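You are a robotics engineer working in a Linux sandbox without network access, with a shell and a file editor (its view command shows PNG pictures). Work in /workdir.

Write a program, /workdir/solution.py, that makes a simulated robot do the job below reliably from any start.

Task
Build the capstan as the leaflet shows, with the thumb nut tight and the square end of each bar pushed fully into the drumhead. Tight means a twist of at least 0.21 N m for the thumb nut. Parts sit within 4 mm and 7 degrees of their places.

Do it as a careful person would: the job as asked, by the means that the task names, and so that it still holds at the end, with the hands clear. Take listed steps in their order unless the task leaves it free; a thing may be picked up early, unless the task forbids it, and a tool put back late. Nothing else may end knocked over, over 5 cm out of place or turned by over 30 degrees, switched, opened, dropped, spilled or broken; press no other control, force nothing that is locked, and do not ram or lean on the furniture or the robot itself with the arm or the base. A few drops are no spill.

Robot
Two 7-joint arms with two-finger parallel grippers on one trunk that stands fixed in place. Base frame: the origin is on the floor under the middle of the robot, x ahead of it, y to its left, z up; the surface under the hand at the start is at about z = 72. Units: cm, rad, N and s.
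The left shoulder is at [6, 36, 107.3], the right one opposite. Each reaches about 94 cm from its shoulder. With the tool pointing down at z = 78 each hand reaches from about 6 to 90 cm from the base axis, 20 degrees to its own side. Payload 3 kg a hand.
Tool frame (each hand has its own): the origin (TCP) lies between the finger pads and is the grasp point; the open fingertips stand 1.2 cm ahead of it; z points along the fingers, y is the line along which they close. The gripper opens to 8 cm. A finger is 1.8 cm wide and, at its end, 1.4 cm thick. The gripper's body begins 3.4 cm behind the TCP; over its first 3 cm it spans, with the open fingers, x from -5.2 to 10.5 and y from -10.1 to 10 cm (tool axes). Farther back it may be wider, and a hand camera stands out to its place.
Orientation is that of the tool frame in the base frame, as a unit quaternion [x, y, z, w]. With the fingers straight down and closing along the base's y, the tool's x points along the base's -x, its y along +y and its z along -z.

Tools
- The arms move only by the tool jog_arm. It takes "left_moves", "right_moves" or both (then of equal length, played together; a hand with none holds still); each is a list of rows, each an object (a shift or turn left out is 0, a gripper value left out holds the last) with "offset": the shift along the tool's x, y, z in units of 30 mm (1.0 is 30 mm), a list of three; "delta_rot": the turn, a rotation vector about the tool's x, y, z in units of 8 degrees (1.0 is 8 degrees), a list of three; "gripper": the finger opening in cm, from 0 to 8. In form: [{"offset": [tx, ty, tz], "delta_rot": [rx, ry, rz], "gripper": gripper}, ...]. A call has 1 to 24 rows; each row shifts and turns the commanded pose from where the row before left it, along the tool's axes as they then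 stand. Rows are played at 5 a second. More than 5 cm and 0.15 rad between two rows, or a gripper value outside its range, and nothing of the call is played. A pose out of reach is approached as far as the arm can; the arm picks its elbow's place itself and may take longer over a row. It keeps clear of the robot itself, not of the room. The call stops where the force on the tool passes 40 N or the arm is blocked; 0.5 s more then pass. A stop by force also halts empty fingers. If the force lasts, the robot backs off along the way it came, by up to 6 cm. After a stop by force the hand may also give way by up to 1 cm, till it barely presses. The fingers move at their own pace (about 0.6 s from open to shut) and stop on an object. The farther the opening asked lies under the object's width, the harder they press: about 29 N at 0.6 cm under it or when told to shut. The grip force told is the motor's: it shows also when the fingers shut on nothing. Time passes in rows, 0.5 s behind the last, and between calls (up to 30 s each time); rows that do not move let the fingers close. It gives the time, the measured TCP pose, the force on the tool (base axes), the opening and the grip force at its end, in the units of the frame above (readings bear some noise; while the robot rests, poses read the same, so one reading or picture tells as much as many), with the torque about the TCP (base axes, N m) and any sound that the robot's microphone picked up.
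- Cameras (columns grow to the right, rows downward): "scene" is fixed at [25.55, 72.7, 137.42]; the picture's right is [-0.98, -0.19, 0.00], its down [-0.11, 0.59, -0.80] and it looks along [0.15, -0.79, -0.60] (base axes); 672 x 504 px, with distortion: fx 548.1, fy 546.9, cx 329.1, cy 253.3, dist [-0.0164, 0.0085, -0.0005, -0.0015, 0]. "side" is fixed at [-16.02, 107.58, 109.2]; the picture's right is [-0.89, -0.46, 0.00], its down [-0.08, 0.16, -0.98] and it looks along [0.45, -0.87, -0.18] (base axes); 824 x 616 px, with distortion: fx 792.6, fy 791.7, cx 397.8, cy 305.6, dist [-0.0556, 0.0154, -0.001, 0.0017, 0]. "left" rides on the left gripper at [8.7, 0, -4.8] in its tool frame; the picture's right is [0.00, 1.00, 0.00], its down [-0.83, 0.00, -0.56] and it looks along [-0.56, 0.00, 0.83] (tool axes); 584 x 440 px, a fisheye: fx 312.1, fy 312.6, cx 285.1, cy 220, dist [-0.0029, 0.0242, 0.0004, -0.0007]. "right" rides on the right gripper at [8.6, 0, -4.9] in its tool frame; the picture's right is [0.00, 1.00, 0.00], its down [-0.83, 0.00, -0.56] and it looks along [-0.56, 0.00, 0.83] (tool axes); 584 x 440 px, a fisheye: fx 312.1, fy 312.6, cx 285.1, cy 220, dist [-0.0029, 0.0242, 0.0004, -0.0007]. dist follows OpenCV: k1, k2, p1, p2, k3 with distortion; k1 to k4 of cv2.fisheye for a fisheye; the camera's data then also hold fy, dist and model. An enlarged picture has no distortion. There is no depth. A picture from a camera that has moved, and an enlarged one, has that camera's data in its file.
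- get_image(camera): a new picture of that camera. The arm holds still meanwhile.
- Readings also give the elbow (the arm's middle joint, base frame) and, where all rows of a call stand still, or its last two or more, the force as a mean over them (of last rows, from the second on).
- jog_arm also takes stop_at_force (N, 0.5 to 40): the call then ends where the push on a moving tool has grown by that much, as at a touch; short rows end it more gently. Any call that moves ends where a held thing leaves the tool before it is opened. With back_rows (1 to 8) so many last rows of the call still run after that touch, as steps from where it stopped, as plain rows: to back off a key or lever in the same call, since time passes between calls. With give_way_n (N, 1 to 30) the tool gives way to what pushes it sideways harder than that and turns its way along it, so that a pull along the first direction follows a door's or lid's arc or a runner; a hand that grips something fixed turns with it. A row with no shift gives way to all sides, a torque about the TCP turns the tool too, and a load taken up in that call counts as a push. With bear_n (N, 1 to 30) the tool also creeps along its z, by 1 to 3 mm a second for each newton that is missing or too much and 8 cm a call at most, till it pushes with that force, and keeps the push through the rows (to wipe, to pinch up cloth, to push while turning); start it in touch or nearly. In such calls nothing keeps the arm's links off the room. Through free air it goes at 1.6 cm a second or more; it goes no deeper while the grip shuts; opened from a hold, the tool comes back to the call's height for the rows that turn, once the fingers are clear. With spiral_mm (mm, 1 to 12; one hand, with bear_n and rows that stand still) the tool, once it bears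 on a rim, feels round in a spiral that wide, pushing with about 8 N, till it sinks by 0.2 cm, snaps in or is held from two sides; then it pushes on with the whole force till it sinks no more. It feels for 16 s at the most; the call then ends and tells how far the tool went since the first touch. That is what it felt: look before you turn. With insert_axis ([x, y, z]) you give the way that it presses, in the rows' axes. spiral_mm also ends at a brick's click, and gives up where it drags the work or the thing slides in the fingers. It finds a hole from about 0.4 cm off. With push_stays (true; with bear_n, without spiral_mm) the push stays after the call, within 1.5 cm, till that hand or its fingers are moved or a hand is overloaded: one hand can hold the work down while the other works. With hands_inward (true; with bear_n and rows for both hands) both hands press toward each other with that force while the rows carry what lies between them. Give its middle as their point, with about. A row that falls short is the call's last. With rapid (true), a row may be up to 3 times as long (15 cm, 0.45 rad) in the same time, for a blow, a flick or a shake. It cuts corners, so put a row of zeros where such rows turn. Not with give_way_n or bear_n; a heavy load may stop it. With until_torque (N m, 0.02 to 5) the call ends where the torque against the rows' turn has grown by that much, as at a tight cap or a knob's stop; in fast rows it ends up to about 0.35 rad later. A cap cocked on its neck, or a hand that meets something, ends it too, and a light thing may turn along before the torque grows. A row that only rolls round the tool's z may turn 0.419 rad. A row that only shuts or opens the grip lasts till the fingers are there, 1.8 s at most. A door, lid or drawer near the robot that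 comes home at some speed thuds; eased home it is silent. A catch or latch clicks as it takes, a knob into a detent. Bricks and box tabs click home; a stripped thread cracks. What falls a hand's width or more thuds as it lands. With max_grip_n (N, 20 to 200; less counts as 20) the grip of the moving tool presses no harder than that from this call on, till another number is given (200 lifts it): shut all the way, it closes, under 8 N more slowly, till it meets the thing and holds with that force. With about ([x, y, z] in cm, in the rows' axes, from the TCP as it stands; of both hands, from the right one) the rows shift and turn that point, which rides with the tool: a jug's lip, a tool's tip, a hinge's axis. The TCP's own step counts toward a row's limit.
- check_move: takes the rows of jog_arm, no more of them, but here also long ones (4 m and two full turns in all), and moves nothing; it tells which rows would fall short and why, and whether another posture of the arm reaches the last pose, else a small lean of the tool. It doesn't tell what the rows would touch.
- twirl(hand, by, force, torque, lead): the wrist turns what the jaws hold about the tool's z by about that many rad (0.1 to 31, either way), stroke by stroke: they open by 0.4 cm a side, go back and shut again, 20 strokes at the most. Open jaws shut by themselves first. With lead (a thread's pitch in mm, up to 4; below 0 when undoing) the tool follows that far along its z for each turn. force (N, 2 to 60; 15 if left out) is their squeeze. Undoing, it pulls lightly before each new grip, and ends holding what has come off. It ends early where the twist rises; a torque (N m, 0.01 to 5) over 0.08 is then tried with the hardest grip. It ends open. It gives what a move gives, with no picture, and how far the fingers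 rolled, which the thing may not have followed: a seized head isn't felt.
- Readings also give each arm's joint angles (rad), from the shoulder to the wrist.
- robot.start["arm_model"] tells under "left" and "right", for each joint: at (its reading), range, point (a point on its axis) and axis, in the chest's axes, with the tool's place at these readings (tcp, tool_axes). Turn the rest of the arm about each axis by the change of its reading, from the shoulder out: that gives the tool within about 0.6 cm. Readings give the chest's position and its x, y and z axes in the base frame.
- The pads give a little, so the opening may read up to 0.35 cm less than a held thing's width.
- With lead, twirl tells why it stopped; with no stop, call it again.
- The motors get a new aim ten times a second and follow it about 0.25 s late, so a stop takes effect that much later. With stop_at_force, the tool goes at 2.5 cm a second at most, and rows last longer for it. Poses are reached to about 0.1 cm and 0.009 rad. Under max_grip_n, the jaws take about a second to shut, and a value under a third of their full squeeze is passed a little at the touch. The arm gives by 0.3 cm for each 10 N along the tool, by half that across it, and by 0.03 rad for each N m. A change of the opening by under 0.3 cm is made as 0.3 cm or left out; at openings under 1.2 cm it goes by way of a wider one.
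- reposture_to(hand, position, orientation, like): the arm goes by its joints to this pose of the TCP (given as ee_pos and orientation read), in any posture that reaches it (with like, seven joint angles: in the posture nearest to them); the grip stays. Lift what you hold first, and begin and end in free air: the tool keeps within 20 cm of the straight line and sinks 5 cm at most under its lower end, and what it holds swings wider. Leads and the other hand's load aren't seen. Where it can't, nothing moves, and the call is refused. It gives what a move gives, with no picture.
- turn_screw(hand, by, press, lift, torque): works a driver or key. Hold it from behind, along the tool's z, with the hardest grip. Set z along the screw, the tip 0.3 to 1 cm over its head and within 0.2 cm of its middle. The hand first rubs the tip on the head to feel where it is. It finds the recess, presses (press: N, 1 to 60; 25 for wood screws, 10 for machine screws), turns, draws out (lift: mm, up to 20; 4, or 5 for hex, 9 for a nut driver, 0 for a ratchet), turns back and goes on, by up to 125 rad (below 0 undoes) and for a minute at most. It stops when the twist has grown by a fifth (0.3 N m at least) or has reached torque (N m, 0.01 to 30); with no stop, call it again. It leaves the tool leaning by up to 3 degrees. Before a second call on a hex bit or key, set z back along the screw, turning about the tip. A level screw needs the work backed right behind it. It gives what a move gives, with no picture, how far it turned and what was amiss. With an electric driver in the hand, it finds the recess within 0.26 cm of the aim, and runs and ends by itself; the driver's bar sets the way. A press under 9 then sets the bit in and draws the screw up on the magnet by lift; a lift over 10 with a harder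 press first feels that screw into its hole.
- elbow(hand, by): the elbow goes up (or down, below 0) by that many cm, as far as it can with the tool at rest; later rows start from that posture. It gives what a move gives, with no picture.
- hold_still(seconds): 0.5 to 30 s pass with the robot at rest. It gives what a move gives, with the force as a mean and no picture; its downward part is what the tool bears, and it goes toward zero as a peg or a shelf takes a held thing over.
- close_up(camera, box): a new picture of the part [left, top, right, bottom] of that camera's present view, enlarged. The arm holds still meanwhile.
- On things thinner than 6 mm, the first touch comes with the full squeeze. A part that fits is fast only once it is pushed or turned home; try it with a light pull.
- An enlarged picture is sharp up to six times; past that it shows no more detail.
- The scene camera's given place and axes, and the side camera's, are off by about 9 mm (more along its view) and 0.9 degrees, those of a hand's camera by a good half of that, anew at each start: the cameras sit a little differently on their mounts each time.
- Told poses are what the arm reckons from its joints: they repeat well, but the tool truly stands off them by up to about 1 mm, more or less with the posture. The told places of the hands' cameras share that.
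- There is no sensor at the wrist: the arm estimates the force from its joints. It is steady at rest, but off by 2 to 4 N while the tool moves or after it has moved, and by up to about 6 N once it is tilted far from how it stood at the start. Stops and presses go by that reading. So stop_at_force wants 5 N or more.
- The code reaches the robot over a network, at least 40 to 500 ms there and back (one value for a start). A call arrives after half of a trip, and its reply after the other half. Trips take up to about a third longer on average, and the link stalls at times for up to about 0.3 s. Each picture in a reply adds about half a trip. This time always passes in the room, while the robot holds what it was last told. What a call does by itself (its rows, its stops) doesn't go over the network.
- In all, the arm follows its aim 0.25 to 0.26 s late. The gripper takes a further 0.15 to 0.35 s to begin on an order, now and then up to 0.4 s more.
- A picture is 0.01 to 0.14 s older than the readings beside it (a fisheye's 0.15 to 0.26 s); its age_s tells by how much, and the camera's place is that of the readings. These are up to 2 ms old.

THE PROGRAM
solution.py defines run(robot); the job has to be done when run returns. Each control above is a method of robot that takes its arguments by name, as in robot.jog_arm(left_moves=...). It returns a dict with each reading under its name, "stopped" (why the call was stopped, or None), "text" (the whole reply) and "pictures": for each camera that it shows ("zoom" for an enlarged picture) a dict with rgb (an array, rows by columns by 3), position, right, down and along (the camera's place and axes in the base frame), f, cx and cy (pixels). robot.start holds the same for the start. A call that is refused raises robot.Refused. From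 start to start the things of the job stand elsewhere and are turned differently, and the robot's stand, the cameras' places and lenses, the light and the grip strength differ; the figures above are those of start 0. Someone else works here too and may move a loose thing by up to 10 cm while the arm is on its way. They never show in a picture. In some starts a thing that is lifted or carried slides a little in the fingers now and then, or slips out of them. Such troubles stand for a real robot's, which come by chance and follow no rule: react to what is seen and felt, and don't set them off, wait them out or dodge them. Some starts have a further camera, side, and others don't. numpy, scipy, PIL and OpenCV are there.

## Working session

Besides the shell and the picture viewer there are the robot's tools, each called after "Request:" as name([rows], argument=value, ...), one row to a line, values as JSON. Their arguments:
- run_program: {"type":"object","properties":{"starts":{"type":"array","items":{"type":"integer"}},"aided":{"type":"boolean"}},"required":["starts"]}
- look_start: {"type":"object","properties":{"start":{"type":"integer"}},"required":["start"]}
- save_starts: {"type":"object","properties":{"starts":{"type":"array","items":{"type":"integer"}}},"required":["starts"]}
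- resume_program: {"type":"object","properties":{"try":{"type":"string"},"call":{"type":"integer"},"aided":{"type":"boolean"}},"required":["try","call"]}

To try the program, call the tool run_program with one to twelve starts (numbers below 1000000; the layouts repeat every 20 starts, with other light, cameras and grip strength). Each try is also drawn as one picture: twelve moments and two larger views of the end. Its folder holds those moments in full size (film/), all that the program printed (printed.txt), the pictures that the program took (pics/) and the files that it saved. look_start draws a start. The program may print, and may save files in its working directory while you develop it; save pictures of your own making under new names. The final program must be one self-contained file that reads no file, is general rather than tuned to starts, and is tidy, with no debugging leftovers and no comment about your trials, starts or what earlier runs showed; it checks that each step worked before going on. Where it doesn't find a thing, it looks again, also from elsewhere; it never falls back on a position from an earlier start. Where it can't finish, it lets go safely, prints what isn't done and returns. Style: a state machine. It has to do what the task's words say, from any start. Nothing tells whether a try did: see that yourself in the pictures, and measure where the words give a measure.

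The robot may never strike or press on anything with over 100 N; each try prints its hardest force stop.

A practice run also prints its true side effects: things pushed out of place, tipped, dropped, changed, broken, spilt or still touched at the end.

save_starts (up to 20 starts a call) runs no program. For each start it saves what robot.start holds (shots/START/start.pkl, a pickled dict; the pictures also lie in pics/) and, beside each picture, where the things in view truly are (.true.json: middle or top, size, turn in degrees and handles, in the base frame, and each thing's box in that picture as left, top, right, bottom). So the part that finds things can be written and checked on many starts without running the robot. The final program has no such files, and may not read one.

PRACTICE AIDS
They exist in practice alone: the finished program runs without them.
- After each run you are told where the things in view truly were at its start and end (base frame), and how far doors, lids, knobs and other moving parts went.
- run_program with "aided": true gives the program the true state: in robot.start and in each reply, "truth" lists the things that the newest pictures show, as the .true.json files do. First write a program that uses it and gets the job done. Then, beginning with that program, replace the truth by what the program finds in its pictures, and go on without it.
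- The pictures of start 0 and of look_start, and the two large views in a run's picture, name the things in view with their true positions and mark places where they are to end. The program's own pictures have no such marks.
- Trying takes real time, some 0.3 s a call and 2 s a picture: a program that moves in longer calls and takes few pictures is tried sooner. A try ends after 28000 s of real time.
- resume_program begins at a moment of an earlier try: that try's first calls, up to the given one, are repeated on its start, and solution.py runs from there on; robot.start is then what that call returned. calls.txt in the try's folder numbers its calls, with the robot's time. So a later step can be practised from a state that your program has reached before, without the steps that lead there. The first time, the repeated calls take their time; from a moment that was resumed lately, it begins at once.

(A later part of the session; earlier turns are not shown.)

```bash
cd /workdir; cat src/g_grips.py src/c_parts.py dev/hooks.py; cat dev/dv.py
```

```text
# ----------------------------------------------------------------------------
# Ways to hold the parts
# ----------------------------------------------------------------------------

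class Grip:
    """The tool's pose in the part's frame, the width between the pads and how little the grip is liked."""

    def __init__(self, tool, width, cost=0.0):
        self.tool, self.width, self.cost = tool, width, cost


SPARE_OPENING = 1.4

# Grips with which a part can be put in its place.
FITTING_GRIPS = {
    WHELPS: [Grip(stance((1.17, 0, WHELP_HEIGHT), 180, -6), 0.8)],
    DRUMHEADS: [Grip(stance((0, 0, DRUM_TOP + 1.4 + abs(tilt) / 140), yaw, tilt), 4.2, abs(tilt) / 15)
                for yaw in range(0, 360, 30) for tilt in (0, 15, -15)],
    NUTS: [Grip(stance((0, 0, 1.4), yaw), 2.7) for yaw in range(15, 360, 30)],
    BARS: [Grip(stance((3.9, 0, height), 180, tilt), 0.8, cost)
           for height, tilt, cost in ((0.37, 0, 0.0), (0.92, 0, 0.3), (0.7, 8, 0.6), (1.0, 8, 0.8))],
}

# Further grips, to move a part to where it can be taken better.
MOVING_GRIPS = {
    WHELPS: [Grip(stance((0.85, side * 0.95, 5.55), side * 90, -40), 1.67, 0.5) for side in (-1, 1)],
    DRUMHEADS: [],
    NUTS: [],
    BARS: [Grip(stance((3.4, 0, 0.92), 0), 0.8, 0.4)],
}


def hindrance(hand, bench, tool, width, others):
    """How awkward it is to stand at a pose with the fingers open round a width."""
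    opening = width + SPARE_OPENING
    if tool[2, 2] > -0.5 or hand.lowest(tool) < TABLE_LEVEL + 0.07 or hand.room(tool, opening, [bench.mat]) < 0.07:
        return OUT_OF_REACH
    room = hand.room(tool, opening, others)
    return OUT_OF_REACH if room < 0.05 else 1 - room + hand.arm.strain(tool) + hand.reluctance(tool[:3, 3])


def easiest_turn(hand, seat, place, hold):
    """Of the yaws that a part may have in its place, the one that points the tool away from the shoulder."""
    bearing = hand.arm.bearing(seat[:3, 3])
    return min(place.turns, key=lambda yaw: abs(wrap(yaw_of(seat @ turn(Z, yaw) @ inverse(hold)) - bearing)))


def fitting_strain(hand, bench, place, grip):
    """How awkward it is to bring a part to its place in that grip."""
    seat = bench.seat(place) @ shift(HOLE_DEPTH + 0.6 if place.kind is BARS else 0)
    return hand.arm.strain(seat @ turn(Z, easiest_turn(hand, seat, place, inverse(grip.tool))) @ grip.tool)


def best_fitting(hands, bench, place, part, others):
    """(cost, hand, grip) of the best way to take a part and put it straight in its place."""
    ways = []
    for hand in hands:
        for grip in FITTING_GRIPS[place.kind]:
            tool = part.pose @ grip.tool
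            cost = grip.cost + hindrance(hand, bench, tool, grip.width, others)
            if cost < OUT_OF_REACH:
                cost += abs(wrap(yaw_of(tool) - hand.arm.bearing(part.position))) / 400 + hand.arm.stretch(tool) / 200
                cost += fitting_strain(hand, bench, place, grip)
            ways.append((cost, hand, grip))
    return min(ways, key=lambda way: way[0])


def free_spot(bench, kind, others):
    """A point on the mat, near the robot and the barrel, with room for a part and the fingers."""
    margin = kind.radius + 1.5
    spots = np.stack(np.meshgrid(*(np.arange(a + margin, b - margin) for a, b in zip(*bench.bounds))), -1)
    spots = spots.reshape(-1, 2)
    taken = np.concatenate([carry(body.pose, solid.wire)[:, :2] for body in others for solid in body.shape])
    room = cKDTree(taken).query(spots)[0] - kind.radius
    return spots[np.argmax(np.minimum(room, 4.0) - 0.05 * np.linalg.norm(spots - (45, 0), axis=1))]


def rests_for(hands, bench, place, others):
    """(cost of fitting it from there, pose) for ways to stand a part on a free spot, the best first."""
    kind = place.kind
    where = shift(*free_spot(bench, kind, others))
    rests = [Body(kind.shape, where @ body.pose) for body in resting(kind.shape, UPRIGHT, range(0, 360, 30))]
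    return sorted(((best_fitting(hands, bench, place, rest, others)[0], rest.pose) for rest in rests), key=lambda way: way[0])


def best_move(hands, bench, place, part, others):
    """(hand, grip, rest) to set a part down upright where it can be taken for fitting; None if there is no way."""
    rests = rests_for(hands, bench, place, [*others, part])
    takes = [(grip.cost + hindrance(hand, bench, part.pose @ grip.tool, grip.width, others), hand, grip)
             for hand in hands for grip in FITTING_GRIPS[place.kind] + MOVING_GRIPS[place.kind]]
    best, way = OUT_OF_REACH, None
    for take, hand, grip in sorted(takes, key=lambda item: item[0]):
        for fitting, rest in rests:
            if take + fitting < best:
                cost = take + fitting + hindrance(hand, bench, rest @ grip.tool, grip.width, others)
                if cost < best:
                    best, way = cost - 0.2, (hand, grip, rest)
    return way


def best_rest(hands, hand, bench, place):
    """The best pose in which to stand the part that a hand holds."""
    others = bench.things()
    return min(rests_for(hands, bench, place, others), key=lambda way: way[0] + hindrance(
        hand, bench, way[1] @ inverse(hand.load.pose), hand.grip.width, others))[1]


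def sits_well(hand, bench, place, tool):
    """Whether the hand can put its part home with the tool at that pose; the nut must also turn true."""
    off = untwist(hand.grip.tool @ hand.load.pose)
    if place.kind is NUTS and (np.hypot(*off[:2]) > 0.15 or abs(off[2]) > 0.2 or np.hypot(*off[3:5]) > 0.07):
        return False
    return (hand.grip in FITTING_GRIPS[place.kind] and hand.room(tool, hand.opening, bench.built()) > 0.03
            and hand.arm.strain(tool) < OUT_OF_REACH)


# ----------------------------------------------------------------------------
# The parts of the kit (cm)
# ----------------------------------------------------------------------------

CORNER = 1 / np.cos(np.pi / 6)
DECK_TOP, DISC_TOP, BARREL_TOP, KEY_TOP, STUD_TOP = 1.6, 2.8, 7.6, 9.0, 11.7
BARREL_FLAT = 1.8

# The origin is under the middle of the base; a slot lies along x.
BARREL = [
    box((-6.5, 6.5), (-6.5, 6.5), (1.0, DECK_TOP), "deck"),
    box((-6.5, 6.5), (-6.5, 6.5), (0.0, 1.0), "steel"),
    lathe([(4.7, DECK_TOP), (4.7, DISC_TOP)], "iron", 64),
    lathe([(BARREL_FLAT * CORNER, DISC_TOP), (BARREL_FLAT * CORNER, BARREL_TOP)], "oak", 6, 30),
    lathe([(0.8 * CORNER, BARREL_TOP), (0.8 * CORNER, KEY_TOP - 0.2), (0.63 * CORNER, KEY_TOP)], "oak", 6, 30),
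    lathe([(0.4, KEY_TOP), (0.4, STUD_TOP - 0.1), (0.3, STUD_TOP)], "brass", 24),
]

# The origin is at the foot of the straight back; x points away from the barrel.
WHELP_HEIGHT = 5.8
WHELP = [
    slab([(0.12, 0), (2.03, 0), (2.15, 0.12), (2.15, 1.3), (1.62, 2.7), (0, 2.7), (0, 0.12)], 0.8, "red"),
    slab([(0, 2.7), (1.62, 2.7), (1.32, 4.4), (0, 4.4)], 0.8, "red"),
    slab([(0, 4.4), (1.32, 4.4), (1.67, 4.6), (1.67, WHELP_HEIGHT), (0, WHELP_HEIGHT)], 0.8, "red"),
]
HOLDER = [box((-0.5, 2.65), (-0.9, 0.9), (0.0, 1.0), "holder")]
WHELP_IN_HOLDER = [slab([(0, 1.0), (2.15, 1.0), (2.15, 1.3), (1.62, 2.7), (0, 2.7)], 0.8, "red"), *WHELP[1:], *HOLDER]

# The origin is under the middle; a bar hole lies along x.
DRUM_RADIUS, DRUM_TOP, HUB_TOP, HOLE_LEVEL, HOLE_MOUTH = 4.4, 2.2, 3.3, 1.25, 1.04
DRUMHEAD = [lathe([(DRUM_RADIUS, low), (DRUM_RADIUS, high)], material, 64) for low, high, material in
            ((0.0, 0.2, "drum"), (0.2, 0.5, "iron"), (0.5, 1.8, "drum"), (1.8, 2.1, "iron"), (2.1, DRUM_TOP, "drum"))]
DRUMHEAD.append(lathe([(2.1, DRUM_TOP), (2.1, HUB_TOP)], "iron"))

# The origin is under the middle; a corner lies along x.
NUT = [lathe([(1.41, 0.38), (1.41, 1.28), (1.21, 1.58)], "brass", 12), lathe([(1.0, 0.0), (1.0, 0.38)], "brass", 24)]

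# The origin is the middle of the square end; x runs to the handle.
BAR_LENGTH = 10.4
BAR = [
    Solid([(x, a * s, b * s) for x, s in ((0, 0.27), (0.15, 0.4), (4.2, 0.4)) for a in (-1, 1) for b in (-1, 1)], "ash"),
    lathe([(0.4, 4.2), (0.33, BAR_LENGTH - 0.18), (0.18, BAR_LENGTH)], "ash", 20, place=turn(Y, 90)),
]
RAILS = [box((x - 0.35, x + 0.35), (-2.1, 2.1), (-1.2, -0.4), "holder") for x in (2.0, 8.4)]

# The gripper behind its fingers, with the camera on its stick, in the tool frame.
PALM = [box((-2.0, 2.0), (-10.1, 10.1), (-12.0, -3.4), "vague"), box((-5.3, 7.0), (-3.5, 3.5), (-16.0, -4.5), "vague")]
CAMERA = box((-2.0, 2.0), (-2.0, 2.0), (-3.0, 0.6), "vague")


@lru_cache(None)
def finger_shape(opening):
    """Both fingers in the tool frame; faces that aren't modelled closely are vague."""
    shape = []
    for side in (-1, 1):
        for top, inner, outer, material in ((-0.53, 0.35, 0.96, "pad"), (-0.53, 0.02, 0.35, "vague"),
                                            (-0.6, 0.96, 1.43, "hand")):
            corners = [(0.88, top), (-0.9, top), (0.88, 0.92), (-0.9, 0.92), (0.58, 1.22), (-0.6, 1.22)]
            shape.append(Solid([(x, side * (opening / 2 + y), z) for x, z in corners for y in (inner, outer)], material))
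        arm = [(0.9, 0.85, -0.6), (0.9, 1.5, -0.6), (1.1, 1.6, -3.4), (1.1, 3.2, -2.4), (1.1, 3.2, -3.4)]
        shape.append(Solid([(a * x, side * (opening / 2 + y), z) for x, y, z in arm for a in (-1, 1)], "vague"))
    return shape

# ---- development hooks ----
import pickle as _pk, time as _time
def stance_angles(tool): return Rotation.from_matrix((tool @ DOWN)[:3, :3]).as_euler('ZXY', degrees=True)
np.set_printoptions(precision=2, suppress=True, linewidth=200)
_print=print; _LOG=open('log.txt','a')
def log(*a): _print(*a,file=_LOG,flush=True)
def print(*a,**k):
    log('!!',*a); _print(f"t{_T[0]:.0f}",' '.join(map(str,a))[:170])
_N=[0]; _C=[0]; _T0=_time.time(); _T=[0]
_look=Hand.look
def _look2(self,points=None):
    v=_look(self,points); _C[0]+=1; _N[0]+=1; v.n=_N[0]
    d={k:x for k,x in v.__dict__.items() if k not in('smooth','rgb','fingers')}; d['opening']=self.opening; d['side']=self.side; d['t']=self.readings['t']
    d['png']=cv2.imencode('.png',v.rgb.astype(np.uint8))[1]
    _pk.dump(d,open(f'v{v.n:03d}.pkl','wb')); log(f'  look v{v.n:03d}',self.side,'wide' if points is None else 'zoom'); return v
Hand.look=_look2
_call=Hand.call
def _call2(self,control,**a):
    r='?'
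    try: r=_call(self,control,**a); return r
    finally:
        R=self.readings; s=self.side; _T[0]=R['t']
        if not (r or '').startswith('refused'): _C[0]+=1
        rows=a.get(s+'_moves',[]); opt={k:(np.round(x,2).tolist() if isinstance(x,(list,float)) else x) for k,x in a.items() if 'moves' not in k and k not in('hand','position','orientation','like')}
        log(f"    t{R['t']} #{_C[0]} {s[0]} {control[:5]} {len(rows)} {opt if opt else ''} p{self.pose[:3,3]} a{stance_angles(self.pose).round(1)} F{self.reading('ft_force').round(0)} M{self.reading('moment')} w{self.opening} j{np.degrees(self.reading('joint angles')).round().astype(int).tolist()}".replace(', ',' '), (r or '').replace('the force on the tool changed by as much as was asked','TOUCH').split('; the comm')[0][:150])
        txt=R.get('text','')
        if control not in('jog_arm','reposture_to') or 'sound' in txt or 'heard' in txt or 'spiral_mm' in a or 'bear_n' in a or r=='?':
            txt=' | '.join(l for l in txt.split('\n') if l and not l.startswith(('left_','right_','chest','t:')))[:600]
            if txt: log('      TEXT',txt)
Hand.call=_call2
_fit=fit; _F=[]; _Q=[0]
def _name(body): return next((n for n,s in globals().items() if s is body.shape),'?')
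def _note(views,body,p0,r,tag=''):
    _F.append((_name(body),[getattr(v,'n',0) for v in views],p0,body.pose,r)); _pk.dump(_F,open('fits.pkl','wb'))
    d=untwist(inverse(p0)@body.pose)
    log(f'  {tag}fit#{len(_F)-1} {_name(body)} {[getattr(v,"n",0) for v in views]} share {r:.2f} at {body.position} d {d[:3]} {np.degrees(d[3:]).round(1)}')
def fit(views,body,others,spread,reach,pivot=None,**k):
    p0=body.pose; r=_fit(views,body,others,spread,reach,pivot,**k)
    if not _Q[0]: _note(views,body,p0,r)
    return r
_refit=refit
def refit(views,body,*a,**k):
    p0=body.pose; _Q[0]=1; r=_refit(views,body,*a,**k); _Q[0]=0; _note(views,body,p0,r,'re'); return r
_locate=locate
def locate(views,*a):
    _Q[0]=1; r,b=_locate(views,*a); _Q[0]=0
    if b: _note(views,b,b.pose,r,'locate '); log('   located',_name(b),b.middle,'yaw',round(heading(b.pose[:3,0])),'up',b.pose[2,:3])
    return r,b
_hy=hole_yaw
def hole_yaw(*a):
    r=_hy(*a); log('   holes',r); return r
_bf=best_fitting; _bm=best_move
def best_move(*a):
    _Q[0]=1; r=_bm(*a); _Q[0]=0; log('   move',r and (r[0].side,untwist(r[1].tool),untwist(r[2]))); return r
def best_fitting(*a):
    r=_bf(*a)
    if not _Q[0]: log('   way',round(r[0],2),r[1].side,r[2].tool[:3,3],stance_angles(r[2].tool))
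    return r
_ARM=[None]; _ainit=Arm.__init__
def _ainit2(self,start,side): _ARM[0]=start['arm_model']; _ainit(self,start,side)
Arm.__init__=_ainit2
_sl=Job.sight_load
def _sl2(self):
    v=_sl(self); d=untwist(self.hand.grip.tool@self.hand.load.pose); log('   hold',d[:3],np.degrees(d[3:]).round(1)); return v
Job.sight_load=_sl2
_feel=Hand.feel
def _feel2(self,*a):
    r=_feel(self,*a)
    if self.load and _JOB[0].place: log('   gap',_JOB[0].gap())
    return r
Hand.feel=_feel2
_JOB=[None]
def _save(self,name):
    b=self.bench
    if b is None: return
    def pb(x): return x and (_name(x),x.pose)
    st=dict(arm=_ARM[0],barrel=b.barrel.pose,mat=b.mat.points,places=[(p.name,p.where,p.filled,p.tight) for p in b.places],stands=[pb(x) for x in b.stands],
            loose={k.name:[pb(x) for x in v] for k,v in b.loose.items()},hands=[(h.mount,h.aim,h.white,{k:v for k,v in h.lens.__dict__.items() if k not in('rgb','smooth')},pb(h.load),h.grip and h.load and (FITTING_GRIPS[self.place.kind]+MOVING_GRIPS[self.place.kind]).index(h.grip)) for h in self.hands],
            t=self.hands[0].readings['t'],place=self.place and self.place.name,hand=self.hands.index(self.hand),state=name,rest=self.rest,retreat=self.retreat,part=pb(self.part))
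    _pk.dump(st,open(f"state_{_C[0]}.pkl",'wb'))
def _wrap(name):
    f=getattr(Job,name)
    def g(self):
        _JOB[0]=self
        log('STATE',name,'t',self.hands[0].readings['t'],'call',_C[0],'real',round(_time.time()-_T0),'cpu',round(_time.process_time()),self.place and self.place.name,self.hand.side, self.part.middle if name=='measure' else '')
        if name in('choose','carry','recover','set_down','inspect','tighten_nut','check'): _save(self,name)
        r=f(self)
        if name=='survey':
            for kind,bodies in self.bench.loose.items(): log('  ',kind.name,[(b.middle.round(1).tolist(),round(heading(b.pose[:3,0])),round(float(b.pose[2,2]),1)) for b in bodies])
        if name=='calibrate': log('   mounts',[h.mount[:3,3] for h in self.hands],self.bench.barrel.position,self.bench.bounds)
        return r
    setattr(Job,name,g)
for _s in State: _wrap(_s.name.lower())
def restore(robot,path):
    st=_pk.load(open(path,'rb')); pic=dict(rgb=np.zeros((2,2,3)),right=X,down=Y,along=Z,position=X,f=1,cx=1,cy=1)
    class Fake: start={**robot.start,'arm_model':st['arm'],'pictures':{s:pic for s in('left','right')}}
    job=Job(Fake); _C[0]=int(path.split('_')[-1][:-4])
    mk=lambda x: x and Body(globals()[x[0]],x[1])
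    b=job.bench=Bench(Body(BARREL,st['barrel']),Body([Solid(st['mat'],'mat')],np.eye(4)))
    for p in b.places:
        for n,w,f,t in st['places']:
            if n==p.name: p.where,p.filled,p.tight=w,f,t
        if p.name==st['place']: job.place=p
    for h,(m,aim,white,lens,load,grip) in zip(job.hands,st['hands']):
        h.robot=robot; h.lens.__dict__.update(lens); h.mount,h.aim,h.white,h.load=m,aim,white,mk(load)
        if load: h.grip=(FITTING_GRIPS[job.place.kind]+MOVING_GRIPS[job.place.kind])[grip]
    b.stands=[mk(x) for x in st['stands']]
    b.loose={k:[mk(x) for x in st['loose'].get(k.name,[])] for k in (DRUMHEADS,WHELPS,BARS,NUTS)}
    job.hand=job.hands[st['hand']]; job.rest,job.retreat,job.part=st['rest'],st['retreat'],mk(st['part'])
    job.first=State[st['state'].upper()]; _JOB[0]=job
    return job
import sys,glob,pickle,json,os
import numpy as np,cv2
np.set_printoptions(precision=3,suppress=True,linewidth=200)
for f in sorted(glob.glob('/workdir/src/[a-y]_*.py')): exec(compile(open(f).read(),f,'exec'))
def load(path,err=np.eye(4)):
    d=pickle.load(open(path,'rb')); v=View(list(d['pictures'].values())[0]); v.pose=v.pose@err; v.reply=d; return v
def loadpic(png,err=np.eye(4)):
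    c=json.load(open(png[:-4]+'.json')); c['rgb']=cv2.imread(png)[:,:,::-1]; v=View(c); v.pose=v.pose@err; return v
def bright(v,g=0.65,k=1):
    im=(255*(v.rgb[:,:,::-1]/255.)**g).astype(np.uint8).copy()
    return cv2.resize(im,None,fx=k,fy=k,interpolation=cv2.INTER_CUBIC) if k!=1 else im
def dots(im,px,col,k=1,r=0):
    for u in np.atleast_2d(px):
        if np.all(np.abs(u)<1e4): cv2.circle(im,(int(((u[0]+.5)*k-.5)*8),int(((u[1]+.5)*k-.5)*8)),max(4,r*8),col,-1,cv2.LINE_AA,3)
def overlay(v,bodies,k=1,im=None,col=(0,255,0),sp=6):
    if im is None: im=bright(v,k=k)
    for b in bodies:
        e=carry(inverse(b.pose),v.eye)
        for s in b.shape:
            p,t=s.outline(e,b.pose[2,:3],sp*np.linalg.norm(e-s.middle)/v.focal[0])
            if not len(p): continue
            P=carry(b.pose,p); d=np.linalg.norm(P-v.eye,axis=1)
            ok=cast(bodies,v.eye,unit(P-v.eye))[0]>d-0.1
            dots(im,v.project(P[ok]),col,k)
    return im
def tile(ims,cols,path=None,H=None):
    if H: ims=[cv2.resize(i,(int(i.shape[1]*H/i.shape[0]),H),interpolation=cv2.INTER_AREA) for i in ims]
    h=max(i.shape[0] for i in ims); ims=[np.pad(i,((0,h-i.shape[0]),(0,0),(0,0))) for i in ims]
    rows=[np.hstack(ims[i:i+cols]) for i in range(0,len(ims),cols)]
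    W=max(r.shape[1] for r in rows)
    out=np.vstack([np.pad(r,((0,0),(0,W-r.shape[1]),(0,0))) for r in rows])
    cv2.imwrite(path or '/workdir/m1.png',out)
def truth(s):
    th={}
    for f in glob.glob(f'/workdir/shots/{s}/pics/*.true.json'):
        for t in json.load(open(f))['things']: th[(t['name'],tuple(t['centre']))]=t
    return list(th.values())
def true_bodies(things):
    out=[]
    for t in things:
        c=np.array(t['centre']); R=turn(Z,t['yaw']); n=t['name']
        if n=='capstan barrel': out.append(('barrel',Body(BARREL,pose(c)@R@shift(z=-5.85))))
        if n=='capstan whelp': out.append(('whelp',Body(WHELP,pose(c)@R@shift(-1.08,0,-2.9))))
        if n=='capstan bar': out.append(('bar',Body(BAR,pose(c)@R@shift(-5.2))))
        if n=='drumhead': out.append(('drum',Body(DRUMHEAD,pose(c)@R@shift(z=-1.62))))
        if n=='thumb nut': out.append(('nut',Body(NUT,pose(c)@R@shift(z=-.9))))
    return out
def lv(run,n):
    r=glob.glob(f'/workdir/runs/{run}*')[0]; d=pickle.load(open(f'{r}/v{n:03d}.pkl','rb'))
    v=View.__new__(View); v.__dict__.update(d); v.rgb=cv2.imdecode(d['png'],1).astype(np.float32); v.smooth=cv2.GaussianBlur(v.rgb,(0,0),0.8)
    v.fingers=Body(finger_shape(max(d['opening'],.1)),v.tool); return v
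def fits(run): return pickle.load(open(glob.glob(f'/workdir/runs/{run}*')[0]+'/fits.pkl','rb'))
def show(run,ns,cols=3,H=440,path=None,raw=False,g=0.65):
    try: F=fits(run)
    except Exception: F=[]
    ims=[]
    for n in ns:
        v=lv(run,n); im=bright(v,g); best={}
        for name,vs,p0,p1,r in F:
            key=(name,tuple(np.round(p1[:2,3]/2.5)))
            if n in vs and name!='?' and r>=best.get(key,(0,))[0]: best[key]=(r,Body(globals()[name],p1))
        if not raw:
            for r,b in best.values(): overlay(v,[b],im=im,sp=9,col=(0,255,0) if r>.55 else (0,0,255))
        cv2.putText(im,str(n),(5,25),0,0.8,(255,255,255),2); ims.append(im)
    tile(ims,cols,path,H)
def diag(v,body,others,g=0.6,k=1,mag=6):
    im=bright(v,g,k); p,n,st=expected_edges(v,body,others); px=v.project(carry(body.pose,p))
    off,good=find_edges(v,px,n,st,6.0)
    for u,nn,o,gd in zip(px,n,off,good):
        dots(im,u,(0,255,0) if gd and abs(o)<1.5 else (0,255,255) if gd else (255,0,255),k,1)
        if gd: cv2.line(im,tuple(np.int32(u*k*8)),tuple(np.int32((u+mag*o*nn)*k*8)),(255,255,255),1,cv2.LINE_AA,3)
    return im
```

Request:
run_program(starts=[20,21,22,25,27,39])

```text
start 20: the program ran to its end; ended at 723 s after 344 calls; force stops 0; side effects: none; picture: runs/029_start20/film.png
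truly, at the start (base frame, cm): capstan whelp middle [55.5, 18.5, 75.8], turned -90.0 degrees; capstan whelp middle [55.5, 24.0, 75.8], turned -90.0 degrees; capstan whelp middle [49.5, 18.5, 75.8], turned -90.0 degrees; capstan whelp middle [49.5, 24.0, 75.8], turned -90.0 degrees; capstan whelp middle [43.5, 18.5, 75.8], turned -90.0 degrees; capstan whelp middle [43.5, 24.0, 75.8], turned -90.0 degrees; drumhead middle [31.8, 3.1, 74.5], turned 87.0 degrees; capstan bar middle [56.5, -24.0, 74.1], turned -90.0 degrees; capstan bar middle [52.3, -24.0, 74.1], turned -90.0 degrees; capstan bar middle [48.1, -24.0, 74.1], turned -90.0 degrees; capstan bar middle [43.9, -24.0, 74.1], turned -90.0 degrees; capstan bar middle [39.7, -24.0, 74.1], turned -90.0 degrees; capstan bar middle [35.5, -24.0, 74.1], turned -90.0 degrees; thumb nut middle [39.1, 31.1, 73.8], turned -21.0 degrees; capstan barrel middle [49.0, 0.0, 78.7], turned -90.0 degrees; capstan board middle [46.0, 0.0, 72.9], turned -90.0 degrees
truly, at the end (base frame, cm): capstan whelp middle [50.9, -1.5, 77.4], turned -32.0 degrees; capstan whelp middle [45.9, -1.4, 77.4], turned -152.0 degrees; capstan whelp middle [48.5, 2.9, 77.4], turned 88.0 degrees; capstan whelp middle [46.0, 1.5, 77.4], turned 148.0 degrees; capstan whelp middle [48.3, -2.9, 77.4], turned -92.0 degrees; capstan whelp middle [51.0, 1.4, 77.4], turned 29.0 degrees; drumhead middle [48.4, 0.0, 82.1], turned 88.0 degrees; capstan bar middle [56.5, -24.0, 74.1], turned -90.0 degrees; capstan bar middle [52.3, -24.0, 74.1], turned -90.0 degrees; capstan bar middle [48.1, -24.0, 74.1], turned -90.0 degrees; capstan bar middle [43.9, -24.0, 74.1], turned -90.0 degrees; capstan bar middle [39.7, -24.0, 74.1], turned -90.0 degrees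; capstan bar middle [35.5, -24.0, 74.1], turned -90.0 degrees; thumb nut middle [48.4, 0.0, 84.7], turned 77.0 degrees
t437 CARRY: the part has slipped out of the left hand
t633 TIGHTEN_NUT: the thumb nut does not come tight
t664 GRASP: the thumb nut is no longer where it was
t723 Not done: thumb nut, bar 1, bar 2, bar 3, bar 4, bar 5, bar 6

start 21: the program ran to its end; ended at 600 s after 318 calls; force stops 0; side effects: none; picture: runs/029_start21/film.png
truly, at the start (base frame, cm): capstan whelp middle [65.5, 23.5, 75.8], turned -90.0 degrees; capstan whelp middle [65.5, 29.0, 75.8], turned -90.0 degrees; capstan whelp middle [59.5, 23.5, 75.8], turned -90.0 degrees; capstan whelp middle [59.5, 29.0, 75.8], turned -90.0 degrees; capstan whelp middle [53.5, 23.5, 75.8], turned -90.0 degrees; capstan whelp middle [53.5, 29.0, 75.8], turned -90.0 degrees; drumhead middle [43.9, 13.9, 74.5], turned 53.0 degrees; capstan bar middle [66.5, -19.0, 74.1], turned -90.0 degrees; capstan bar middle [62.3, -19.0, 74.1], turned -90.0 degrees; capstan bar middle [58.1, -19.0, 74.1], turned -90.0 degrees; capstan bar middle [53.9, -19.0, 74.1], turned -90.0 degrees; capstan bar middle [49.7, -19.0, 74.1], turned -90.0 degrees; capstan bar middle [45.5, -19.0, 74.1], turned -90.0 degrees; thumb nut middle [53.3, 15.0, 73.8], turned -27.0 degrees; capstan leaflet middle [86.5, 3.1, 85.3], turned -87.0 degrees; capstan barrel middle [59.0, 5.0, 78.7], turned -90.0 degrees
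truly, at the end (base frame, cm): capstan whelp middle [46.6, -1.2, 77.4], turned 168.0 degrees; capstan whelp middle [47.5, -4.0, 77.4], turned -132.0 degrees; capstan whelp middle [48.5, 0.9, 77.4], turned 108.0 degrees; capstan whelp middle [50.3, -4.6, 77.4], turned -72.0 degrees; capstan whelp middle [52.3, -2.4, 77.4], turned -11.0 degrees; capstan whelp middle [51.3, 0.3, 77.4], turned 48.0 degrees; drumhead middle [49.4, -1.8, 82.1], turned 108.0 degrees; capstan bar middle [66.5, -19.0, 74.1], turned -90.0 degrees; capstan bar middle [62.3, -19.0, 74.1], turned -90.0 degrees; capstan bar middle [58.1, -19.0, 74.1], turned -90.0 degrees; capstan bar middle [53.9, -19.0, 74.1], turned -90.0 degrees; capstan bar middle [49.7, -19.0, 74.1], turned -90.0 degrees; capstan bar middle [45.5, -19.0, 74.1], turned -90.0 degrees; thumb nut middle [49.4, -1.8, 84.8], turned -120.0 degrees
t504 TIGHTEN_NUT: the thumb nut does not come tight
t543 CARRY: the barrel is no longer where it was
t549 RECOVER: the barrel is not in view
t554 RECOVER: the barrel is not in view
t558 RECOVER: the barrel is not in view
t564 RECOVER: the barrel is not in view
t567 RECOVER: the barrel is not in view
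t572 RECOVER: the barrel is not in view
t576 RECOVER: the barrel is not in view
t580 RECOVER: the barrel is not in view
t586 RECOVER: the barrel is not in view
t593 GIVE_UP: the part has slipped out of the right hand
t600 Not done: thumb nut, bar 1, bar 2, bar 3, bar 4, bar 5, bar 6

start 22: the program ran to its end; ended at 851 s after 358 calls; force stops 0; side effects: none; picture: runs/029_start22/film.png
truly, at the start (base frame, cm): capstan whelp middle [70.5, 18.5, 75.8], turned -90.0 degrees; capstan whelp middle [70.5, 24.0, 75.8], turned -90.0 degrees; capstan whelp middle [64.5, 18.5, 75.8], turned -90.0 degrees; capstan whelp middle [64.5, 24.0, 75.8], turned -90.0 degrees; capstan whelp middle [58.5, 18.5, 75.8], turned -90.0 degrees; capstan whelp middle [58.5, 24.0, 75.8], turned -90.0 degrees; drumhead middle [51.0, 22.5, 74.5], turned -90.0 degrees; capstan bar middle [71.5, -24.0, 74.1], turned -90.0 degrees; capstan bar middle [67.3, -24.0, 74.1], turned -90.0 degrees; capstan bar middle [63.1, -24.0, 74.1], turned -90.0 degrees; capstan bar middle [58.9, -24.0, 74.1], turned -90.0 degrees; capstan bar middle [54.7, -24.0, 74.1], turned -90.0 degrees; capstan bar middle [50.5, -24.0, 74.1], turned -90.0 degrees; thumb nut middle [62.5, 37.7, 72.9], turned 112.0 degrees; capstan barrel middle [64.0, 0.0, 78.7], turned -90.0 degrees; capstan board middle [61.0, 0.0, 72.9], turned -90.0 degrees
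truly, at the end (base frame, cm): capstan whelp middle [64.0, 2.9, 77.4], turned 90.0 degrees; capstan whelp middle [61.5, 1.4, 77.4], turned 151.0 degrees; capstan whelp middle [61.5, -1.5, 77.4], turned -150.0 degrees; capstan whelp middle [66.5, 1.4, 77.4], turned 30.0 degrees; capstan whelp middle [64.0, -2.9, 77.4], turned -90.0 degrees; capstan whelp middle [66.5, -1.5, 77.4], turned -30.0 degrees; drumhead middle [64.0, 0.0, 82.1], turned -90.0 degrees; capstan bar middle [71.5, -24.0, 74.1], turned -90.0 degrees; capstan bar middle [67.3, -24.0, 74.1], turned -90.0 degrees; capstan bar middle [63.1, -24.0, 74.1], turned -90.0 degrees; capstan bar middle [58.9, -24.0, 74.1], turned -90.0 degrees; capstan bar middle [54.7, -24.0, 74.1], turned -90.0 degrees; capstan bar middle [50.5, -24.0, 74.1], turned -90.0 degrees; thumb nut middle [64.0, 0.0, 84.7], turned -141.0 degrees
t430 GRASP: the part has slipped out of the left hand
t696 TIGHTEN_NUT: the thumb nut does not come tight
t736 GRASP: the thumb nut is no longer where it was
t766 GRASP: the thumb nut is no longer where it was
t851 Not done: thumb nut, bar 1, bar 2, bar 3, bar 4, bar 5, bar 6

start 25: the program ran to its end; ended at 685 s after 428 calls; force stops 0; side effects: none; picture: runs/029_start25/film.png
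truly, at the start (base frame, cm): capstan whelp middle [65.5, 28.5, 75.8], turned -90.0 degrees; capstan whelp middle [65.5, 34.0, 75.8], turned -90.0 degrees; capstan whelp middle [59.5, 28.5, 75.8], turned -90.0 degrees; capstan whelp middle [59.5, 34.0, 75.8], turned -90.0 degrees; capstan whelp middle [53.5, 28.5, 75.8], turned -90.0 degrees; capstan whelp middle [53.5, 34.0, 75.8], turned -90.0 degrees; drumhead middle [46.4, 11.0, 74.5], turned -86.0 degrees; capstan bar middle [66.5, -14.0, 74.1], turned -90.0 degrees; capstan bar middle [62.3, -14.0, 74.1], turned -90.0 degrees; capstan bar middle [58.1, -14.0, 74.1], turned -90.0 degrees; capstan bar middle [53.9, -14.0, 74.1], turned -90.0 degrees; capstan bar middle [49.7, -14.0, 74.1], turned -90.0 degrees; capstan bar middle [45.5, -14.0, 74.1], turned -90.0 degrees; thumb nut middle [38.3, 21.8, 73.2], turned -85.0 degrees; capstan barrel middle [59.0, 10.0, 78.7], turned -90.0 degrees; capstan board middle [56.0, 10.0, 72.9], turned -90.0 degrees
truly, at the end (base frame, cm): capstan whelp middle [59.0, 7.1, 77.4], turned -90.0 degrees; capstan whelp middle [61.6, 8.5, 77.4], turned -30.0 degrees; capstan whelp middle [59.0, 12.9, 77.4], turned 90.0 degrees; capstan whelp middle [56.5, 11.4, 77.4], turned 150.0 degrees; capstan whelp middle [61.6, 11.5, 77.4], turned 30.0 degrees; capstan whelp middle [56.4, 8.5, 77.4], turned -150.0 degrees; drumhead middle [59.0, 10.0, 82.1], turned -90.0 degrees; capstan bar middle [66.5, -14.0, 74.1], turned -90.0 degrees; capstan bar middle [62.3, -14.0, 74.1], turned -90.0 degrees; capstan bar middle [58.1, -14.0, 74.1], turned -90.0 degrees; capstan bar middle [53.9, -14.0, 74.1], turned -90.0 degrees; capstan bar middle [49.7, -14.0, 74.1], turned -90.0 degrees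; capstan bar middle [45.5, -14.0, 74.1], turned -90.0 degrees; thumb nut middle [38.3, 21.8, 73.2], turned -85.0 degrees
t357 GRASP: the thumb nut cannot be taken as it lies
t414 GRASP: the fingers met something
t468 GRASP: the fingers met something
t530 GRASP: the fingers met something
t592 GRASP: the fingers met something
t652 GRASP: the fingers met something
t685 Not done: thumb nut, bar 1, bar 2, bar 3, bar 4, bar 5, bar 6

start 27: the program ran to its end; ended at 644 s after 406 calls; force stops 0; side effects: none; picture: runs/029_start27/film.png
truly, at the start (base frame, cm): capstan whelp middle [65.5, 23.5, 75.8], turned -90.0 degrees; capstan whelp middle [65.5, 29.0, 75.8], turned -90.0 degrees; capstan whelp middle [59.5, 23.5, 75.8], turned -90.0 degrees; capstan whelp middle [59.5, 29.0, 75.8], turned -90.0 degrees; capstan whelp middle [53.5, 23.5, 75.8], turned -90.0 degrees; capstan whelp middle [53.5, 29.0, 75.8], turned -90.0 degrees; drumhead middle [42.5, 29.4, 74.5], turned 58.0 degrees; capstan bar middle [66.5, -19.0, 74.1], turned -90.0 degrees; capstan bar middle [62.3, -19.0, 74.1], turned -90.0 degrees; capstan bar middle [58.1, -19.0, 74.1], turned -90.0 degrees; capstan bar middle [53.9, -19.0, 74.1], turned -90.0 degrees; capstan bar middle [49.7, -19.0, 74.1], turned -90.0 degrees; capstan bar middle [45.5, -19.0, 74.1], turned -90.0 degrees; thumb nut middle [37.8, 13.7, 72.9], turned -90.0 degrees; capstan barrel middle [59.0, 5.0, 78.7], turned -90.0 degrees; capstan board middle [56.0, 5.0, 72.9], turned -90.0 degrees
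truly, at the end (base frame, cm): capstan whelp middle [61.5, 3.6, 77.4], turned -30.0 degrees; capstan whelp middle [59.0, 2.1, 77.4], turned -90.0 degrees; capstan whelp middle [61.5, 6.5, 77.4], turned 30.0 degrees; capstan whelp middle [56.5, 3.6, 77.4], turned -150.0 degrees; capstan whelp middle [56.5, 6.5, 77.4], turned 150.0 degrees; capstan whelp middle [59.0, 8.0, 77.4], turned 90.0 degrees; drumhead middle [59.0, 5.0, 82.1], turned 30.0 degrees; capstan bar middle [66.5, -19.0, 74.1], turned -90.0 degrees; capstan bar middle [62.3, -19.0, 74.1], turned -90.0 degrees; capstan bar middle [58.1, -19.0, 74.1], turned -90.0 degrees; capstan bar middle [53.9, -19.0, 74.1], turned -90.0 degrees; capstan bar middle [49.7, -19.0, 74.1], turned -90.0 degrees; capstan bar middle [45.5, -19.0, 74.1], turned -90.0 degrees; thumb nut middle [37.8, 13.7, 72.9], turned -90.0 degrees
t265 CARRY: the part has slipped out of the left hand
t384 GRASP: the thumb nut cannot be taken as it lies
t438 GRASP: the fingers met something
t474 GRASP: the thumb nut cannot be taken as it lies
t526 GRASP: the fingers met something
t564 GRASP: the thumb nut cannot be taken as it lies
t612 GRASP: the fingers met something
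t644 Not done: thumb nut, bar 1, bar 2, bar 3, bar 4, bar 5, bar 6

start 39: the program ran to its end; ended at 641 s after 352 calls; force stops 0; side effects: none; picture: runs/029_start39/film.png
truly, at the start (base frame, cm): capstan whelp middle [75.5, 18.5, 75.8], turned -90.0 degrees; capstan whelp middle [75.5, 24.0, 75.8], turned -90.0 degrees; capstan whelp middle [69.5, 18.5, 75.8], turned -90.0 degrees; capstan whelp middle [69.5, 24.0, 75.8], turned -90.0 degrees; capstan whelp middle [63.5, 18.5, 75.8], turned -90.0 degrees; capstan whelp middle [63.5, 24.0, 75.8], turned -90.0 degrees; drumhead middle [48.5, -0.6, 74.4], turned -150.0 degrees; capstan bar middle [76.5, -24.0, 74.1], turned -90.0 degrees; capstan bar middle [72.3, -24.0, 74.1], turned -90.0 degrees; capstan bar middle [68.1, -24.0, 74.1], turned -90.0 degrees; capstan bar middle [63.9, -24.0, 74.1], turned -90.0 degrees; capstan bar middle [59.7, -24.0, 74.1], turned -90.0 degrees; capstan bar middle [55.5, -24.0, 74.1], turned -90.0 degrees; thumb nut middle [47.9, 21.9, 72.9], turned 153.0 degrees; capstan barrel middle [69.0, 0.0, 78.7], turned -90.0 degrees; capstan board middle [66.0, 0.0, 72.9], turned -90.0 degrees
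truly, at the end (base frame, cm): capstan whelp middle [69.0, -2.9, 77.4], turned -90.0 degrees; capstan whelp middle [69.0, 2.9, 77.4], turned 90.0 degrees; capstan whelp middle [71.5, 1.5, 77.4], turned 30.0 degrees; capstan whelp middle [66.5, -1.5, 77.4], turned -150.0 degrees; capstan whelp middle [71.5, -1.5, 77.4], turned -30.0 degrees; capstan whelp middle [66.5, 1.5, 77.4], turned 150.0 degrees; drumhead middle [69.0, 0.0, 82.1], turned -147.0 degrees; capstan bar middle [76.5, -24.0, 74.1], turned -90.0 degrees; capstan bar middle [72.3, -24.0, 74.1], turned -90.0 degrees; capstan bar middle [68.1, -24.0, 74.1], turned -90.0 degrees; capstan bar middle [63.9, -24.0, 74.1], turned -90.0 degrees; capstan bar middle [59.7, -24.0, 74.1], turned -90.0 degrees; capstan bar middle [55.5, -24.0, 74.1], turned -90.0 degrees; thumb nut middle [47.9, 21.9, 72.9], turned 153.0 degrees
t293 CARRY: the part has slipped out of the left hand
t466 GRASP: the thumb nut cannot be taken as it lies
t546 GRASP: the thumb nut cannot be taken as it lies
t593 GRASP: the thumb nut cannot be taken as it lies
t641 Not done: thumb nut, bar 1, bar 2, bar 3, bar 4, bar 5, bar 6
```

```bash
cd /workdir/runs/029_start20; grep -n "STATE\|!!" log.txt | awk '{print $1,$2,$3,$4,$5,$6,$11,$12,$13,$14}' | sed -n 1,200p | column -c 200 | head -70; grep -n "twirl" -A1 log.txt | cut -c1-700
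```

```text
504:    t570.2 #288 l twirl 0 {'by': 20 'force': 25 'torque': 0.3 'lead': 1.25} p[48.48 -0.05 85.59] a[92.9  0.2 -0.1] F[ 0. -0.  0.] M[0.16 0.01 0.1 ] w4.16 j[-13 35 53 123 -42 43 -199] 
505-      TEXT fingers rolled: 19.548 | strokes: 7
506:    t632.9 #289 l twirl 0 {'by': 25 'force': 25 'torque': 0.3 'lead': 1.25} p[48.45 -0.07 85.26] a[92.4 -0.3 -0.4] F[ 0.  0. -0.] M[0.05 0.   0.11] w4.16 j[-14 36 54 123 -45 44 -197] 
507-      TEXT fingers rolled: 15.708 | strokes: 6bash: column: command not found
```

```bash
cd /workdir/runs/; for s in 21 22; do grep -n "twirl" -B4 -A1 029_start$s/log.txt | cut -c1-700; echo; done
```

```text
446-    t371.3 #252 l jog_a 2  p[58.84  5.14 86.45] a[-44.7   0.1  -0.2] F[3. 0. 0.] M[-0.05  0.25  0.11] w2.66 j[29 27 1 114 -1 39 -14] 
447-    t373.1 #253 l jog_a 9 {'stop_at_force': 6} p[58.91  5.12 85.94] a[-44.7   0.1  -0.2] F[3. 1. 1.] M[-0.16  0.21  0.03] w2.66 j[29 28 1 114 -1 38 -14] stopped in row 6 (left hand): TOUCH
448-   gap [-0.03 -0.04  0.78]
449-STATE tighten_nut t 373.1 call 253 real 403 cpu 52 thumb nut left 
450:    t439.5 #254 l twirl 0 {'by': 20 'force': 25 'torque': 0.3 'lead': 1.25} p[58.93  5.01 85.62] a[104.8   0.5   0.7] F[2. 3. 1.] M[-0.37  0.14 -0.07] w4.18 j[-15 41 48 111 -40 47 -200] 
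451-      TEXT fingers rolled: 19.373 | strokes: 7
452:    t503.9 #255 l twirl 0 {'by': 25 'force': 25 'torque': 0.3 'lead': 1.25} p[58.89  5.12 85.37] a[104.3   0.4   0. ] F[ 1.  3. -0.] M[-0.4   0.04 -0.08] w4.18 j[-16 42 50 111 -42 48 -199] 
453-      TEXT fingers rolled: 15.708 | strokes: 6

496-    t565.2 #280 l jog_a 2  p[64.1  -0.11 86.45] a[-45.2  -0.4  -0. ] F[-1. -1.  1.] M[-0.04 -0.15 -0.02] w2.67 j[31 38 1 95 0 47 -13] 
497-    t567.2 #281 l jog_a 9 {'stop_at_force': 6} p[64.14 -0.1  85.94] a[-45.2  -0.5  -0.1] F[3. 0. 1.] M[ 0.11  0.14 -0.08] w2.67 j[31 38 1 95 0 47 -13] stopped in row 5 (left hand): TOUCH
498-   gap [-0.14 -0.1   0.79]
499-STATE tighten_nut t 567.2 call 281 real 545 cpu 60 thumb nut left 
500:    t632.6 #282 l twirl 0 {'by': 20 'force': 25 'torque': 0.3 'lead': 1.25} p[64.06 -0.07 85.62] a[114.2  -0.6   0. ] F[ 2.  1. -1.] M[-0.02  0.09 -0.08] w4.19 j[-3 48 42 94 -39 54 -192] 
501-      TEXT fingers rolled: 19.199 | strokes: 7
502:    t696.3 #283 l twirl 0 {'by': 25 'force': 25 'torque': 0.3 'lead': 1.25} p[64.01  0.02 85.29] a[113.6  -0.1   0.8] F[ 2. -1. -1.] M[ 0.05  0.04 -0.03] w4.19 j[-5 49 44 94 -40 53 -192] 
503-      TEXT fingers rolled: 15.708 | strokes: 6
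```

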